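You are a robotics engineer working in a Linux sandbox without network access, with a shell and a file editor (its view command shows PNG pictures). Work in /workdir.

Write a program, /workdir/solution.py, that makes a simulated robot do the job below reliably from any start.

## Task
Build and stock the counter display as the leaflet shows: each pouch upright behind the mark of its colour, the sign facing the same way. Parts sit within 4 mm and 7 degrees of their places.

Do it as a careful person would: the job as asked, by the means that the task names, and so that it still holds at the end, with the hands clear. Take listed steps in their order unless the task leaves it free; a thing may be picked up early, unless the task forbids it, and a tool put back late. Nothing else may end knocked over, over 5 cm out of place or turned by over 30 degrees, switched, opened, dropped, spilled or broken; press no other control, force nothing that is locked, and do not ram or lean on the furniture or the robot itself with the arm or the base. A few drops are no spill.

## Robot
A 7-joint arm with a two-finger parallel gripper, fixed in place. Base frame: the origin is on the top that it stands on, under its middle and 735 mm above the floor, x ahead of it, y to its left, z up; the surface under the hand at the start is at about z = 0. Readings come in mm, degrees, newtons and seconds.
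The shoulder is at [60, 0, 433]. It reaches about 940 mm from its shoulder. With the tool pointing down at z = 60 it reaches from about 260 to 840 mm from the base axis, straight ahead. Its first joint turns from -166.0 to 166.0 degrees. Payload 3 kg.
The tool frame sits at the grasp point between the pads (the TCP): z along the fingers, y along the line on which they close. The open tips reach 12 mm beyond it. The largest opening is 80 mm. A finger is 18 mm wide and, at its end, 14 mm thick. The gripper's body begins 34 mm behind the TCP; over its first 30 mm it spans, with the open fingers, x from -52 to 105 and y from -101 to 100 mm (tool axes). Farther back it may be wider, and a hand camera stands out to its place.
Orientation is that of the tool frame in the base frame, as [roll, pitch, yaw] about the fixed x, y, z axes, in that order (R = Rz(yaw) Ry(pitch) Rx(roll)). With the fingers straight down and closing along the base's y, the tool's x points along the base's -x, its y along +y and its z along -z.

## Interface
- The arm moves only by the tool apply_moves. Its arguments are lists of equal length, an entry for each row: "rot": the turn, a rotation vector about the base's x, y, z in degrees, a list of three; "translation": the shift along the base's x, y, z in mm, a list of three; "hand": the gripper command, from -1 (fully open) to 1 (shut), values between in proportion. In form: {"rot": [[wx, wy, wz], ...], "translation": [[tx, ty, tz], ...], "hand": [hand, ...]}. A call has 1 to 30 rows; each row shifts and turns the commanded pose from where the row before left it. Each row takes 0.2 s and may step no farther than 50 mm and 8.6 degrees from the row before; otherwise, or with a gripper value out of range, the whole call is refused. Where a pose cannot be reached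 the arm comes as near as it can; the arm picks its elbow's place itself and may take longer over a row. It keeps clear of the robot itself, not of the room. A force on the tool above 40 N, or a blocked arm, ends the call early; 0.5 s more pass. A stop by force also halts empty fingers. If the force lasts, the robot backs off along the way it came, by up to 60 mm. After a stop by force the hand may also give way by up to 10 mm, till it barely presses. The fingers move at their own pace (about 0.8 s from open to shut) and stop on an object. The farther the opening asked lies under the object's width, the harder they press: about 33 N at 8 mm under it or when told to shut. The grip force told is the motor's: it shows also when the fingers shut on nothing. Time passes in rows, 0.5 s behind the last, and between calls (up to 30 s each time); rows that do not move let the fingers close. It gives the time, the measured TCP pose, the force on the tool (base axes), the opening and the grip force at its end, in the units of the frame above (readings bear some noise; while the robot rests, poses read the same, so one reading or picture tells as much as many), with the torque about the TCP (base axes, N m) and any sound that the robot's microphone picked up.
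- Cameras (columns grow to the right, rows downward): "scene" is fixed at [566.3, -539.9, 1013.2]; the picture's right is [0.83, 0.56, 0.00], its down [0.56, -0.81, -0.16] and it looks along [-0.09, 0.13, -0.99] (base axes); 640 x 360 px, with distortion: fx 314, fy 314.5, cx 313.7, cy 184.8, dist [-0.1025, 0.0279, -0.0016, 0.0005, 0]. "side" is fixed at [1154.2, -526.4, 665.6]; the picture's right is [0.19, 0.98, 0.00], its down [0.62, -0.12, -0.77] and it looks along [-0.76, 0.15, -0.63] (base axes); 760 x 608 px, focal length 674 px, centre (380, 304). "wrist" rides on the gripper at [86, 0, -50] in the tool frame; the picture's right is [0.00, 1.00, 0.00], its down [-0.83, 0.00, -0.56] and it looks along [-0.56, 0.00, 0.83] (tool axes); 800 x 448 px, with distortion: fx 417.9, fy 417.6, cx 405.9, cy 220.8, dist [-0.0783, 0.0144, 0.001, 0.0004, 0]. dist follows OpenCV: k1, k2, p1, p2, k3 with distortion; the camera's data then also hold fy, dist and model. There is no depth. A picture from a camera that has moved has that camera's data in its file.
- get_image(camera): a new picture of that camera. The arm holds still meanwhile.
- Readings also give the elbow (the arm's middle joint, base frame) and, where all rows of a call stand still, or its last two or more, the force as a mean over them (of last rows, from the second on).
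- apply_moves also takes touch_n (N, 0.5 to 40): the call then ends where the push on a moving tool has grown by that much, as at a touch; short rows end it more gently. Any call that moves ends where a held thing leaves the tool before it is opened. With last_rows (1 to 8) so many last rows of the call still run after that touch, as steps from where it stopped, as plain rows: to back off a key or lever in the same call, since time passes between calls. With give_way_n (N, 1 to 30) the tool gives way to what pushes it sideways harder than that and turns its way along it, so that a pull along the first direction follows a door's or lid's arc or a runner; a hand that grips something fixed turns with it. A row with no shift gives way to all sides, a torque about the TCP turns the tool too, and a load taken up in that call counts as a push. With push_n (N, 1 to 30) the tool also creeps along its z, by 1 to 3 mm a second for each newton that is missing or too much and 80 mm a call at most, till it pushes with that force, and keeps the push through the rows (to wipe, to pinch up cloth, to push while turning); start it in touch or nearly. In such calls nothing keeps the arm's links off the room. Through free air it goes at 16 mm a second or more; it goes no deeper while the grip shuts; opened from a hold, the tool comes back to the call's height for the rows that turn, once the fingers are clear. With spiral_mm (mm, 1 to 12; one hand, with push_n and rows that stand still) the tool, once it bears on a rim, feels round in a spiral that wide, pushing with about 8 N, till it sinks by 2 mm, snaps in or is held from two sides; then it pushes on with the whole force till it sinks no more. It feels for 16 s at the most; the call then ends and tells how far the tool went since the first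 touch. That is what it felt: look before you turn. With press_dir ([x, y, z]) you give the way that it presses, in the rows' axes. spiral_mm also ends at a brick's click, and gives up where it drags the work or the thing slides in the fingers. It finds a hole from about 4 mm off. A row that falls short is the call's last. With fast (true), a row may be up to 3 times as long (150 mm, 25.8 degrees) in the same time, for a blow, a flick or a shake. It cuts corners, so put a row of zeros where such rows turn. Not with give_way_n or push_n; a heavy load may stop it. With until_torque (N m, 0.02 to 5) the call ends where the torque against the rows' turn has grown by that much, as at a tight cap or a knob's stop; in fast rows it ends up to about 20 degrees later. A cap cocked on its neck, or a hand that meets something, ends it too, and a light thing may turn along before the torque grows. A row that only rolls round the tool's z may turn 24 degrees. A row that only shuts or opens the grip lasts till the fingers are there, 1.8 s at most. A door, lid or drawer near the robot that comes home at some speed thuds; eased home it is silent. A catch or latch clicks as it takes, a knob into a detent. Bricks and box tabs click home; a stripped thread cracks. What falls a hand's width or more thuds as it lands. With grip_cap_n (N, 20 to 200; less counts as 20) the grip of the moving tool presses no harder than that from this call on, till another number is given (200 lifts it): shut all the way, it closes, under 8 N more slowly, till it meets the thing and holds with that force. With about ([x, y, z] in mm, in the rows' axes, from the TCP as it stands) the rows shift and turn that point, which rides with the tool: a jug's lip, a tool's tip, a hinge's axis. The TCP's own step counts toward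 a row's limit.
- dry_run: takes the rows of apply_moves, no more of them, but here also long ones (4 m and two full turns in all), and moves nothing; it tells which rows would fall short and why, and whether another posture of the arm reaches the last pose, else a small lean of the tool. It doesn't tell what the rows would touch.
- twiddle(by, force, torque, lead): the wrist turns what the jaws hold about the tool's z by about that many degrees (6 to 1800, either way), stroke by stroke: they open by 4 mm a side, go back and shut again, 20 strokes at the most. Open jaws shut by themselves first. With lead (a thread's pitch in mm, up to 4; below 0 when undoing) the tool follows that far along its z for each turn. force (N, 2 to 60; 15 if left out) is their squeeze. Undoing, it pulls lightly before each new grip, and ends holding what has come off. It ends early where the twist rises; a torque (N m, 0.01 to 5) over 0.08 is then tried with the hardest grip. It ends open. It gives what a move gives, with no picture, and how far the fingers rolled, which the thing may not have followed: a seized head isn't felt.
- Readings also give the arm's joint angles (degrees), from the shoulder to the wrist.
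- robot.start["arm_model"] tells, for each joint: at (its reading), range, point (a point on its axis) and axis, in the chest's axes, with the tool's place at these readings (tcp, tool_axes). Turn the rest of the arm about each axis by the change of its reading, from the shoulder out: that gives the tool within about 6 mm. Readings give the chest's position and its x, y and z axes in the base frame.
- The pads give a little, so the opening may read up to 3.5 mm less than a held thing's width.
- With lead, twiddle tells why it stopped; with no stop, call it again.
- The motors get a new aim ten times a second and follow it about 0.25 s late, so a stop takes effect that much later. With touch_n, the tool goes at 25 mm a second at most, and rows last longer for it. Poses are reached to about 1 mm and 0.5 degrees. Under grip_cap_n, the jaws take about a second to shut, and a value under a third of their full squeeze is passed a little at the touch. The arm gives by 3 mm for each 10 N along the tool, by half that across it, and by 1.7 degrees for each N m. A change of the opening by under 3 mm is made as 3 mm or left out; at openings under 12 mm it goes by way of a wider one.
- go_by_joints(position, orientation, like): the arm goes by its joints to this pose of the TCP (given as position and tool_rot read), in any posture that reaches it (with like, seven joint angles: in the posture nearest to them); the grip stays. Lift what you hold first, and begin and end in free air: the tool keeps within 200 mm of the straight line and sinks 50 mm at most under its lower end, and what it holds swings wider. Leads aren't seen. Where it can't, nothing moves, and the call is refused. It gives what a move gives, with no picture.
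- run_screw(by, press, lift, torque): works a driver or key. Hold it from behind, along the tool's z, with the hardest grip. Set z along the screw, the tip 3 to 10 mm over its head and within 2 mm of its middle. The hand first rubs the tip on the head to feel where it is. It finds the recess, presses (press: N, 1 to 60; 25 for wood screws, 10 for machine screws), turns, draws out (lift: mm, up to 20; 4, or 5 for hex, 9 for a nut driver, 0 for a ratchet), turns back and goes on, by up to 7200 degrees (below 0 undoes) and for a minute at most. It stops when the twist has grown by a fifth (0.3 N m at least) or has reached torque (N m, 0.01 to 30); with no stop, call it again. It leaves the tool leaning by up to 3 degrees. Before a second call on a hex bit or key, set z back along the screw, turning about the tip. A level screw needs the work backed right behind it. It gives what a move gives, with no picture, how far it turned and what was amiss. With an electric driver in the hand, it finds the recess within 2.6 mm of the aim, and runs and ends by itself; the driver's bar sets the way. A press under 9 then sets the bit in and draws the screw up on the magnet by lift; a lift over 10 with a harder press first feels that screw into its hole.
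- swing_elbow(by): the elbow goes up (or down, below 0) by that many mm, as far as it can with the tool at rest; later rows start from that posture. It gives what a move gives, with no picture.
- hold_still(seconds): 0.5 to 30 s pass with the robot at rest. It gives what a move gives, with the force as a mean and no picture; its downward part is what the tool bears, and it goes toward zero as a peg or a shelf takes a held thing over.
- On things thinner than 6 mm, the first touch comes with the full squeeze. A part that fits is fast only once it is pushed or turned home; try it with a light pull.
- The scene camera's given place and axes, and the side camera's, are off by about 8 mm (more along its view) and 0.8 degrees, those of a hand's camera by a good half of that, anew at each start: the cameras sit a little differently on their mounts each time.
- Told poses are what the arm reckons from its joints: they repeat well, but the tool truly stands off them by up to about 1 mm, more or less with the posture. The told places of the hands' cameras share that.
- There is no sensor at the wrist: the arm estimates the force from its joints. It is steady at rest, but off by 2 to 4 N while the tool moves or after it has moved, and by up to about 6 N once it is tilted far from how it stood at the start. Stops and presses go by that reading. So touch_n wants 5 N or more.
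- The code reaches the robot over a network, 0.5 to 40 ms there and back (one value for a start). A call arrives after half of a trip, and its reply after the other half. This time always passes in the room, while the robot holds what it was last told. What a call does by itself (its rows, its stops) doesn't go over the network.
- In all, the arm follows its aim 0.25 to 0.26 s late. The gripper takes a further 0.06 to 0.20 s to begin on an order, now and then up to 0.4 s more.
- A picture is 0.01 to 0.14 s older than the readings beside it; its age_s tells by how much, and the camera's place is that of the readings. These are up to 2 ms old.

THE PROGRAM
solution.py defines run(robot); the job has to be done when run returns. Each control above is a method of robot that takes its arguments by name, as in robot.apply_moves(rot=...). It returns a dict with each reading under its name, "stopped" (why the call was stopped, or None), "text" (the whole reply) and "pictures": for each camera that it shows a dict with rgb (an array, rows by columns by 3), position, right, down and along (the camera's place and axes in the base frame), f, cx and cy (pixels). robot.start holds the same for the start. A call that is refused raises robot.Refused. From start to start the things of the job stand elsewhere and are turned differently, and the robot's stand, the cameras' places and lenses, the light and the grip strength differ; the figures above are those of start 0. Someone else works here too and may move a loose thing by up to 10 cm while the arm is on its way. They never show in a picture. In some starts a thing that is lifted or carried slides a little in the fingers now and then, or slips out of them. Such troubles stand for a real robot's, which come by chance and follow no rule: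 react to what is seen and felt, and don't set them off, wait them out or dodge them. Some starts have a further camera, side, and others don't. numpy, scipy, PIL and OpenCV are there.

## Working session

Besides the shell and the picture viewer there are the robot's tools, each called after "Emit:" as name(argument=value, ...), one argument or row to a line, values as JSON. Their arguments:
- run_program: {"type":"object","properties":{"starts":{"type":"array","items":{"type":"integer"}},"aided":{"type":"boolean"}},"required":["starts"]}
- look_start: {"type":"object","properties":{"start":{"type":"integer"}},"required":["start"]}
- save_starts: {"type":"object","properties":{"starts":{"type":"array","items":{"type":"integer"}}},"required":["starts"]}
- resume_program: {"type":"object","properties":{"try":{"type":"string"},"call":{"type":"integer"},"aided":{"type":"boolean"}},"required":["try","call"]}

Start 0 reads:
time: 0.0
position: [237.8, -495.1, 349.7]
tool_rot: [-180.0, 0.0, 180.0]
wrist_force: [0.0, 0.0, 0.0]
torque: [0.0, 0.0, 0.0]
opening: 80.0
grip_force: 0.1
joint angles: [-69.4, 2.1, -0.9, 128.9, 0.0, 49.1, -70.3]
elbow: [91.9, -87.9, 746.0]
chest position: [-0.1, -0.2, 433.0]
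chest axes: [[1.0, 0.0, 0.0], [0.0, 1.0, 0.0], [0.0, 0.0, 1.0]]
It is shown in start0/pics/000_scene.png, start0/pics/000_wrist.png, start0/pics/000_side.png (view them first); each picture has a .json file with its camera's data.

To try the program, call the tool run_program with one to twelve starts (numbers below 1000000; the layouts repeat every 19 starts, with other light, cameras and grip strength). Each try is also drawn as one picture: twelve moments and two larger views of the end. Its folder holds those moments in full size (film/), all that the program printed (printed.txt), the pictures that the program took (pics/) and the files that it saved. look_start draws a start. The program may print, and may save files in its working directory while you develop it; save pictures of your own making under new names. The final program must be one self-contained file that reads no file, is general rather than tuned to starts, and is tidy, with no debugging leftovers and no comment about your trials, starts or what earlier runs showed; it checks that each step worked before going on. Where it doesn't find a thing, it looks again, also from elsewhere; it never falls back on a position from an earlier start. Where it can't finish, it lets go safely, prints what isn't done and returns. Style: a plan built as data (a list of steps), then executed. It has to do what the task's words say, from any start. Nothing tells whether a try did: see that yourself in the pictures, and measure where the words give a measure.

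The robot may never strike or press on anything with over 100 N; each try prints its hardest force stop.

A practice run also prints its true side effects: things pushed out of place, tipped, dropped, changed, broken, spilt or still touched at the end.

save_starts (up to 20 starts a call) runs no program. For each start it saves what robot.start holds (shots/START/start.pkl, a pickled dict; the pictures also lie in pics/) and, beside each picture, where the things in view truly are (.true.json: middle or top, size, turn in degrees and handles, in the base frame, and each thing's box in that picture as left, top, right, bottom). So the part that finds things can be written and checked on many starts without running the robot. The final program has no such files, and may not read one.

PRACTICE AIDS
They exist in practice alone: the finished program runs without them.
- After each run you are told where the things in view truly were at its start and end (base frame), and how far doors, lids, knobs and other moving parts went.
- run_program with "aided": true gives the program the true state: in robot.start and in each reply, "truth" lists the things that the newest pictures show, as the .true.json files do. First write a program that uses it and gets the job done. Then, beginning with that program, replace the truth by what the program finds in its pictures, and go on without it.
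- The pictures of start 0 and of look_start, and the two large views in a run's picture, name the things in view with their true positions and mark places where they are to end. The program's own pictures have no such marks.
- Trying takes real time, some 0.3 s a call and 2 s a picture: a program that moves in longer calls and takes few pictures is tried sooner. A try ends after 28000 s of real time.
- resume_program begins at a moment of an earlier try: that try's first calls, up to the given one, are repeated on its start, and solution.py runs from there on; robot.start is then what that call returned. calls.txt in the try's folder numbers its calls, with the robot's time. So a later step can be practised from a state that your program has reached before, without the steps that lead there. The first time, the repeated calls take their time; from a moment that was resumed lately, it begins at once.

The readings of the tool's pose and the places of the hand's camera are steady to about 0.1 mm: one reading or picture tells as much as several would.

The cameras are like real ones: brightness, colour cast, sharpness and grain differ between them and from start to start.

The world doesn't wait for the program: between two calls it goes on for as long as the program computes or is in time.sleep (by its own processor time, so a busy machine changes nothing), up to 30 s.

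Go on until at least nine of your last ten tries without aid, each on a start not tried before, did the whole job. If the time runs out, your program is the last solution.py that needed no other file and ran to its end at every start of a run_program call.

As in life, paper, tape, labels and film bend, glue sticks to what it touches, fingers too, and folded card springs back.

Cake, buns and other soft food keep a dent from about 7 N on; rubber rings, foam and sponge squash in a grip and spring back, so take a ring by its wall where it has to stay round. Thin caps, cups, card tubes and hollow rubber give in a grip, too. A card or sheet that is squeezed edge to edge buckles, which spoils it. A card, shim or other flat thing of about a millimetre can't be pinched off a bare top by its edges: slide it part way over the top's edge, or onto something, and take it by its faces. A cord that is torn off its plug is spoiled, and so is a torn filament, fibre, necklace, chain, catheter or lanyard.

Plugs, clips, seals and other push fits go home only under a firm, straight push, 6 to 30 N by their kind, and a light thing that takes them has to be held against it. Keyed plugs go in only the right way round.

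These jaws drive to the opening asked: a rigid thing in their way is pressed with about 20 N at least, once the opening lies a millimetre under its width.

```bash
cd /workdir; ls -laR . | head -50; cat start0/pics/*.json; nproc; free -g; python3 -V; python3 -c "import cv2, scipy, numpy; print(cv2.__version__, scipy.__version__, numpy.__version__)"
```

```text
.:
total 16
drwxr-xr-x  4 agent agent 4096 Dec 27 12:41 .
drwxr-xr-x 22 root  root  4096 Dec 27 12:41 ..
drwxr-xr-x  2 agent agent 4096 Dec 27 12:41 pics
drwxr-xr-x  3 agent agent 4096 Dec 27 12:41 start0

./pics:
total 8
drwxr-xr-x 2 agent agent 4096 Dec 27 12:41 .
drwxr-xr-x 4 agent agent 4096 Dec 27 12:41 ..

./start0:
total 12
drwxr-xr-x 3 agent agent 4096 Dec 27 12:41 .
drwxr-xr-x 4 agent agent 4096 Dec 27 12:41 ..
drwxr-xr-x 2 agent agent 4096 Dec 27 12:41 pics

./start0/pics:
total 1436
drwxr-xr-x 2 agent agent   4096 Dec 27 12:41 .
drwxr-xr-x 3 agent agent   4096 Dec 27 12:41 ..
-rw-r--r-- 1 agent agent    274 Jan  1  1970 000_scene.json
-rw-r--r-- 1 agent agent 349201 Jan  1  1970 000_scene.png
-rw-r--r-- 1 agent agent    192 Jan  1  1970 000_side.json
-rw-r--r-- 1 agent agent 683969 Jan  1  1970 000_side.png
-rw-r--r-- 1 agent agent    270 Jan  1  1970 000_wrist.json
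-rw-r--r-- 1 agent agent 411410 Jan  1  1970 000_wrist.png
{"position": [566.3, -539.9, 1013.2], "right": [0.8254, 0.5646, 0.0], "down": [0.5571, -0.8145, -0.162], "along": [-0.0915, 0.1337, -0.9868], "f": 314.0, "cx": 313.7, "cy": 184.8, "fy": 314.5, "dist": [-0.1025, 0.0279, -0.0016, 0.0005, 0], "model": "radial", "age_s": 0.101}{"position": [1154.2, -526.4, 665.6], "right": [0.1899, 0.9818, 0.0], "down": [0.6216, -0.1202, -0.774], "along": [-0.76, 0.147, -0.6331], "f": 674.2, "cx": 380.0, "cy": 304.0, "age_s": 0.117}{"position": [152.5, -494.2, 400.0], "right": [-0.0001, 1.0, -0.0016], "down": [0.8266, 0.001, 0.5627], "along": [0.5627, -0.0013, -0.8266], "f": 417.9, "cx": 405.9, "cy": 220.8, "fy": 417.6, "dist": [-0.0783, 0.0144, 0.001, 0.0004, 0], "model": "radial", "age_s": 0.11}2
               total        used        free      shared  buff/cache   available
Mem:               3           0           3           0           0           3
Swap:              0           0           0
Python 3.13.15
4.12.0 1.16.1 2.3.5
```

View /workdir/start0/pics/000_scene.png

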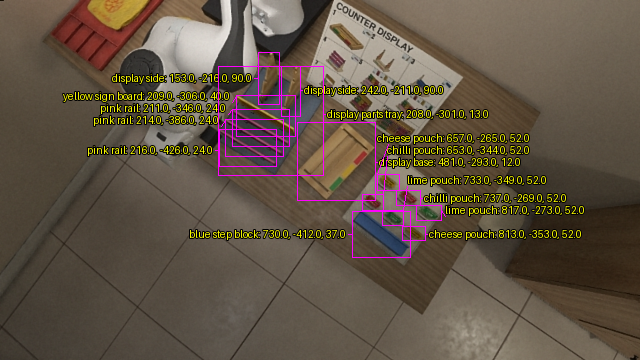

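View /workdir/start0/pics/000_wrist.png

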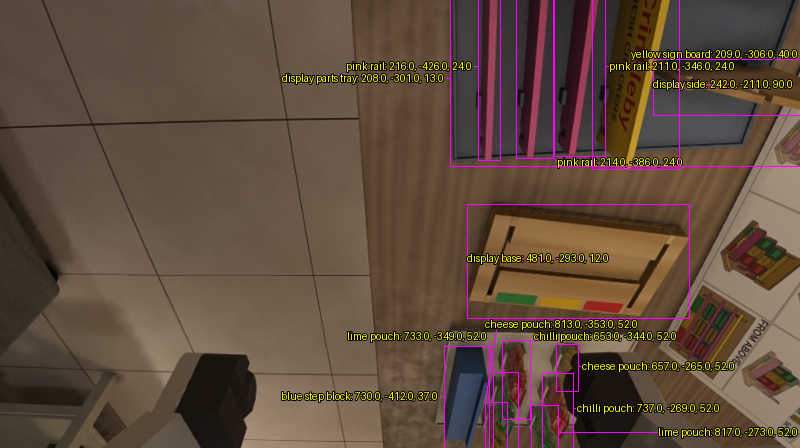

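View /workdir/start0/pics/000_side.png

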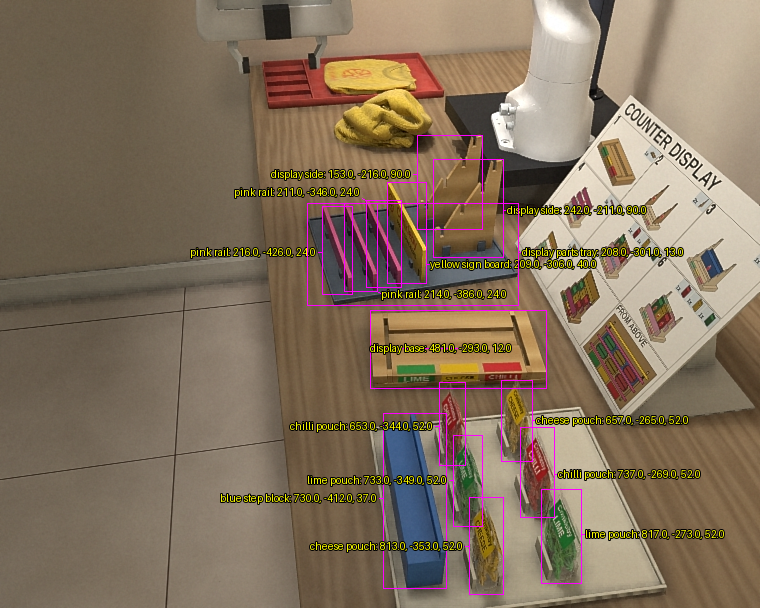

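Emit:
save_starts(
  starts=[0,1,2,3,4,5,6,7,8,9,10,11,12,13,14,15,16,17,18],
)

```text
shots/0: start.pkl, pics/000_scene.true.json, pics/000_wrist.true.json, pics/000_side.true.json
shots/1: start.pkl, pics/000_scene.true.json, pics/000_wrist.true.json, pics/000_side.true.json
shots/2: start.pkl, pics/000_scene.true.json, pics/000_wrist.true.json, pics/000_side.true.json
shots/3: start.pkl, pics/000_scene.true.json, pics/000_wrist.true.json, pics/000_side.true.json
shots/4: start.pkl, pics/000_scene.true.json, pics/000_wrist.true.json, pics/000_side.true.json
shots/5: start.pkl, pics/000_scene.true.json, pics/000_wrist.true.json, pics/000_side.true.json
shots/6: start.pkl, pics/000_scene.true.json, pics/000_wrist.true.json, pics/000_side.true.json
shots/7: start.pkl, pics/000_scene.true.json, pics/000_wrist.true.json, pics/000_side.true.json
shots/8: start.pkl, pics/000_scene.true.json, pics/000_wrist.true.json, pics/000_side.true.json
shots/9: start.pkl, pics/000_scene.true.json, pics/000_wrist.true.json, pics/000_side.true.json
shots/10: start.pkl, pics/000_scene.true.json, pics/000_wrist.true.json, pics/000_side.true.json
shots/11: start.pkl, pics/000_scene.true.json, pics/000_wrist.true.json, pics/000_side.true.json
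shots/12: start.pkl, pics/000_scene.true.json, pics/000_wrist.true.json, pics/000_side.true.json
shots/13: start.pkl, pics/000_scene.true.json, pics/000_wrist.true.json, pics/000_side.true.json
shots/14: start.pkl, pics/000_scene.true.json, pics/000_wrist.true.json, pics/000_side.true.json
shots/15: start.pkl, pics/000_scene.true.json, pics/000_wrist.true.json, pics/000_side.true.json
shots/16: start.pkl, pics/000_scene.true.json, pics/000_wrist.true.json, pics/000_side.true.json
shots/17: start.pkl, pics/000_scene.true.json, pics/000_wrist.true.json, pics/000_side.true.json
shots/18: start.pkl, pics/000_scene.true.json, pics/000_wrist.true.json, pics/000_side.true.json
```

Emit:
look_start(
  start=1,
)

```text
time: 0.0
position: [299.1, -401.6, 298.4]
tool_rot: [180.0, 0.0, 180.0]
wrist_force: [0.0, 0.0, 0.0]
torque: [0.0, 0.0, 0.0]
opening: 80.2
grip_force: 0.0
joint angles: [-59.2, -1.7, 0.0, 142.6, 0.0, 39.1, -59.2]
elbow: [97.0, -62.8, 751.0]
chest position: [0.1, -0.2, 433.0]
chest axes: [[1.0, 0.0, 0.0], [0.0, 1.0, 0.0], [0.0, 0.0, 1.0]]
pictures: runs/002_start1/pics/000_scene.png, runs/002_start1/pics/000_wrist.png, runs/002_start1/pics/000_side.png
```

```bash
cd /workdir; ls shots/0 shots/0/pics; cat shots/0/pics/000_side.true.json; python3 -c "
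import pickle
s=pickle.load(open('shots/0/start.pkl','rb'))
for k,v in s.items():
    if k!='pictures': print(k,':',v)
print({k:list(v.keys()) for k,v in s['pictures'].items()})
"
```

```text
shots/0:
pics
start.pkl

shots/0/pics:
000_scene.json
000_scene.png
000_scene.true.json
000_side.json
000_side.png
000_side.true.json
000_wrist.json
000_wrist.png
000_wrist.true.json
{"time_s": 0.0, "things": [{"name": "display base", "centre": [481.0, -293.0, 12.0], "size": [236.0, 132.0, 24.0], "yaw": 82.0, "tilt": 0, "foot_top_z": [0.0, 24.0], "box": [370, 310, 546, 388]}, {"name": "display side", "centre": [153.0, -216.0, 90.0], "size": [6.0, 106.0, 168.0], "yaw": 4.0, "tilt": 0, "foot_top_z": [6.0, 174.0], "box": [417, 135, 482, 229]}, {"name": "display side", "centre": [242.0, -211.0, 90.0], "size": [6.0, 106.0, 168.0], "yaw": 4.0, "tilt": 0, "foot_top_z": [6.0, 174.0], "box": [433, 159, 503, 257]}, {"name": "blue step block", "centre": [730.0, -412.0, 37.0], "size": [181.0, 38.0, 62.0], "yaw": -3.0, "tilt": 0, "foot_top_z": [6.0, 68.0], "box": [383, 413, 446, 588]}, {"name": "pink rail", "centre": [216.0, -426.0, 24.0], "size": [220.0, 6.0, 36.0], "yaw": 4.0, "tilt": 0, "foot_top_z": [6.0, 42.0], "box": [322, 206, 352, 294]}, {"name": "pink rail", "centre": [214.0, -386.0, 24.0], "size": [220.0, 6.0, 36.0], "yaw": 4.0, "tilt": 0, "foot_top_z": [6.0, 42.0], "box": [344, 203, 377, 291]}, {"name": "pink rail", "centre": [211.0, -346.0, 24.0], "size": [220.0, 6.0, 36.0], "yaw": 4.0, "tilt": 0, "foot_top_z": [6.0, 42.0], "box": [366, 200, 401, 287]}, {"name": "yellow sign board", "centre": [209.0, -306.0, 40.0], "size": [220.0, 6.0, 68.0], "yaw": 4.0, "tilt": 0, "foot_top_z": [6.0, 74.0], "box": [387, 182, 426, 283]}, {"name": "chilli pouch", "centre": [653.0, -344.0, 52.0], "size":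 [55.0, 21.0, 92.0], "yaw": -3.0, "tilt": 0, "foot_top_z": [6.0, 98.0], "box": [439, 382, 465, 465]}, {"name": "lime pouch", "centre": [733.0, -349.0, 52.0], "size": [55.0, 21.0, 92.0], "yaw": -3.0, "tilt": 0, "foot_top_z": [6.0, 98.0], "box": [453, 435, 482, 526]}, {"name": "cheese pouch", "centre": [813.0, -353.0, 52.0], "size": [55.0, 21.0, 92.0], "yaw": -3.0, "tilt": 0, "foot_top_z": [6.0, 98.0], "box": [469, 497, 503, 594]}, {"name": "cheese pouch", "centre": [657.0, -265.0, 52.0], "size": [55.0, 21.0, 92.0], "yaw": -3.0, "tilt": 0, "foot_top_z": [6.0, 98.0], "box": [501, 380, 532, 461]}, {"name": "chilli pouch", "centre": [737.0, -269.0, 52.0], "size": [55.0, 21.0, 92.0], "yaw": -3.0, "tilt": 0, "foot_top_z": [6.0, 98.0], "box": [520, 427, 554, 517]}, {"name": "lime pouch", "centre": [817.0, -273.0, 52.0], "size": [55.0, 21.0, 92.0], "yaw": -3.0, "tilt": 0, "foot_top_z": [6.0, 98.0], "box": [541, 489, 581, 583]}, {"name": "display parts tray", "centre": [208.0, -301.0, 13.0], "size": [250.0, 310.0, 26.0], "yaw": 4.0, "tilt": 0, "foot_top_z": [0.0, 26.0], "box": [307, 203, 518, 305]}]}stopped : None
text : time: 0.0
position: [237.8, -495.1, 349.7]
tool_rot: [-180.0, 0.0, 180.0]
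wrist_force: [0.0, 0.0, 0.0]
torque: [0.0, 0.0, 0.0]
opening: 80.0
grip_force: 0.1
joint angles: [-69.4, 2.1, -0.9, 128.9, 0.0, 49.1, -70.3]
elbow: [91.9, -87.9, 746.0]
chest position: [-0.1, -0.2, 433.0]
chest axes: [[1.0, 0.0, 0.0], [0.0, 1.0, 0.0], [0.0, 0.0, 1.0]]
time : 0.0
position : [237.8, -495.1, 349.7]
tool_rot : [-180.0, 0.0, 180.0]
wrist_force : [0.0, 0.0, 0.0]
torque : [0.0, 0.0, 0.0]
opening : 80.0
grip_force : 0.1
joint angles : [-69.4, 2.1, -0.9, 128.9, 0.0, 49.1, -70.3]
elbow : [91.9, -87.9, 746.0]
chest position : [-0.1, -0.2, 433.0]
chest axes : [[1.0, 0.0, 0.0], [0.0, 1.0, 0.0], [0.0, 0.0, 1.0]]
arm_model : {'at': [-69.37, 2.05, -0.89, 128.85, 0.02, 49.06, -70.3], 'range': [[-164.0, 164.0], [-99.0, 99.0], [-164.0, 164.0], [6.0, 174.0], [-164.0, 164.0], [-33.0, 179.0], [-209.0, 119.0]], 'point': [[60.0, 0.0, 0.0], [60.0, 0.0, 0.0], [64.0, -10.6, 315.8], [91.8, -88.2, 312.9], [208.0, -412.3, 123.8], [208.0, -412.3, 123.8], [237.7, -495.2, 16.8]], 'axis': [[0.0, 0.0, 1.0], [0.9359, 0.3524, 0.0], [0.0126, -0.0335, 0.9994], [0.9412, 0.3377, -0.0006], [0.2549, -0.7115, -0.6548], [0.9413, 0.3376, -0.0004], [-0.0001, -0.0007, -1.0]], 'slides': [False, False, False, False, False, False, False], 'tcp': [237.7, -495.2, -83.2], 'tool_axes': [[-1.0, -0.0005, 0.0001], [-0.0005, 1.0, -0.0007], [-0.0001, -0.0007, -1.0]]}
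{'scene': ['position', 'right', 'down', 'along', 'f', 'cx', 'cy', 'fy', 'dist', 'model', 'age_s', 'rgb'], 'wrist': ['position', 'right', 'down', 'along', 'f', 'cx', 'cy', 'fy', 'dist', 'model', 'age_s', 'rgb'], 'side': ['position', 'right', 'down', 'along', 'f', 'cx', 'cy', 'age_s', 'rgb']}
```

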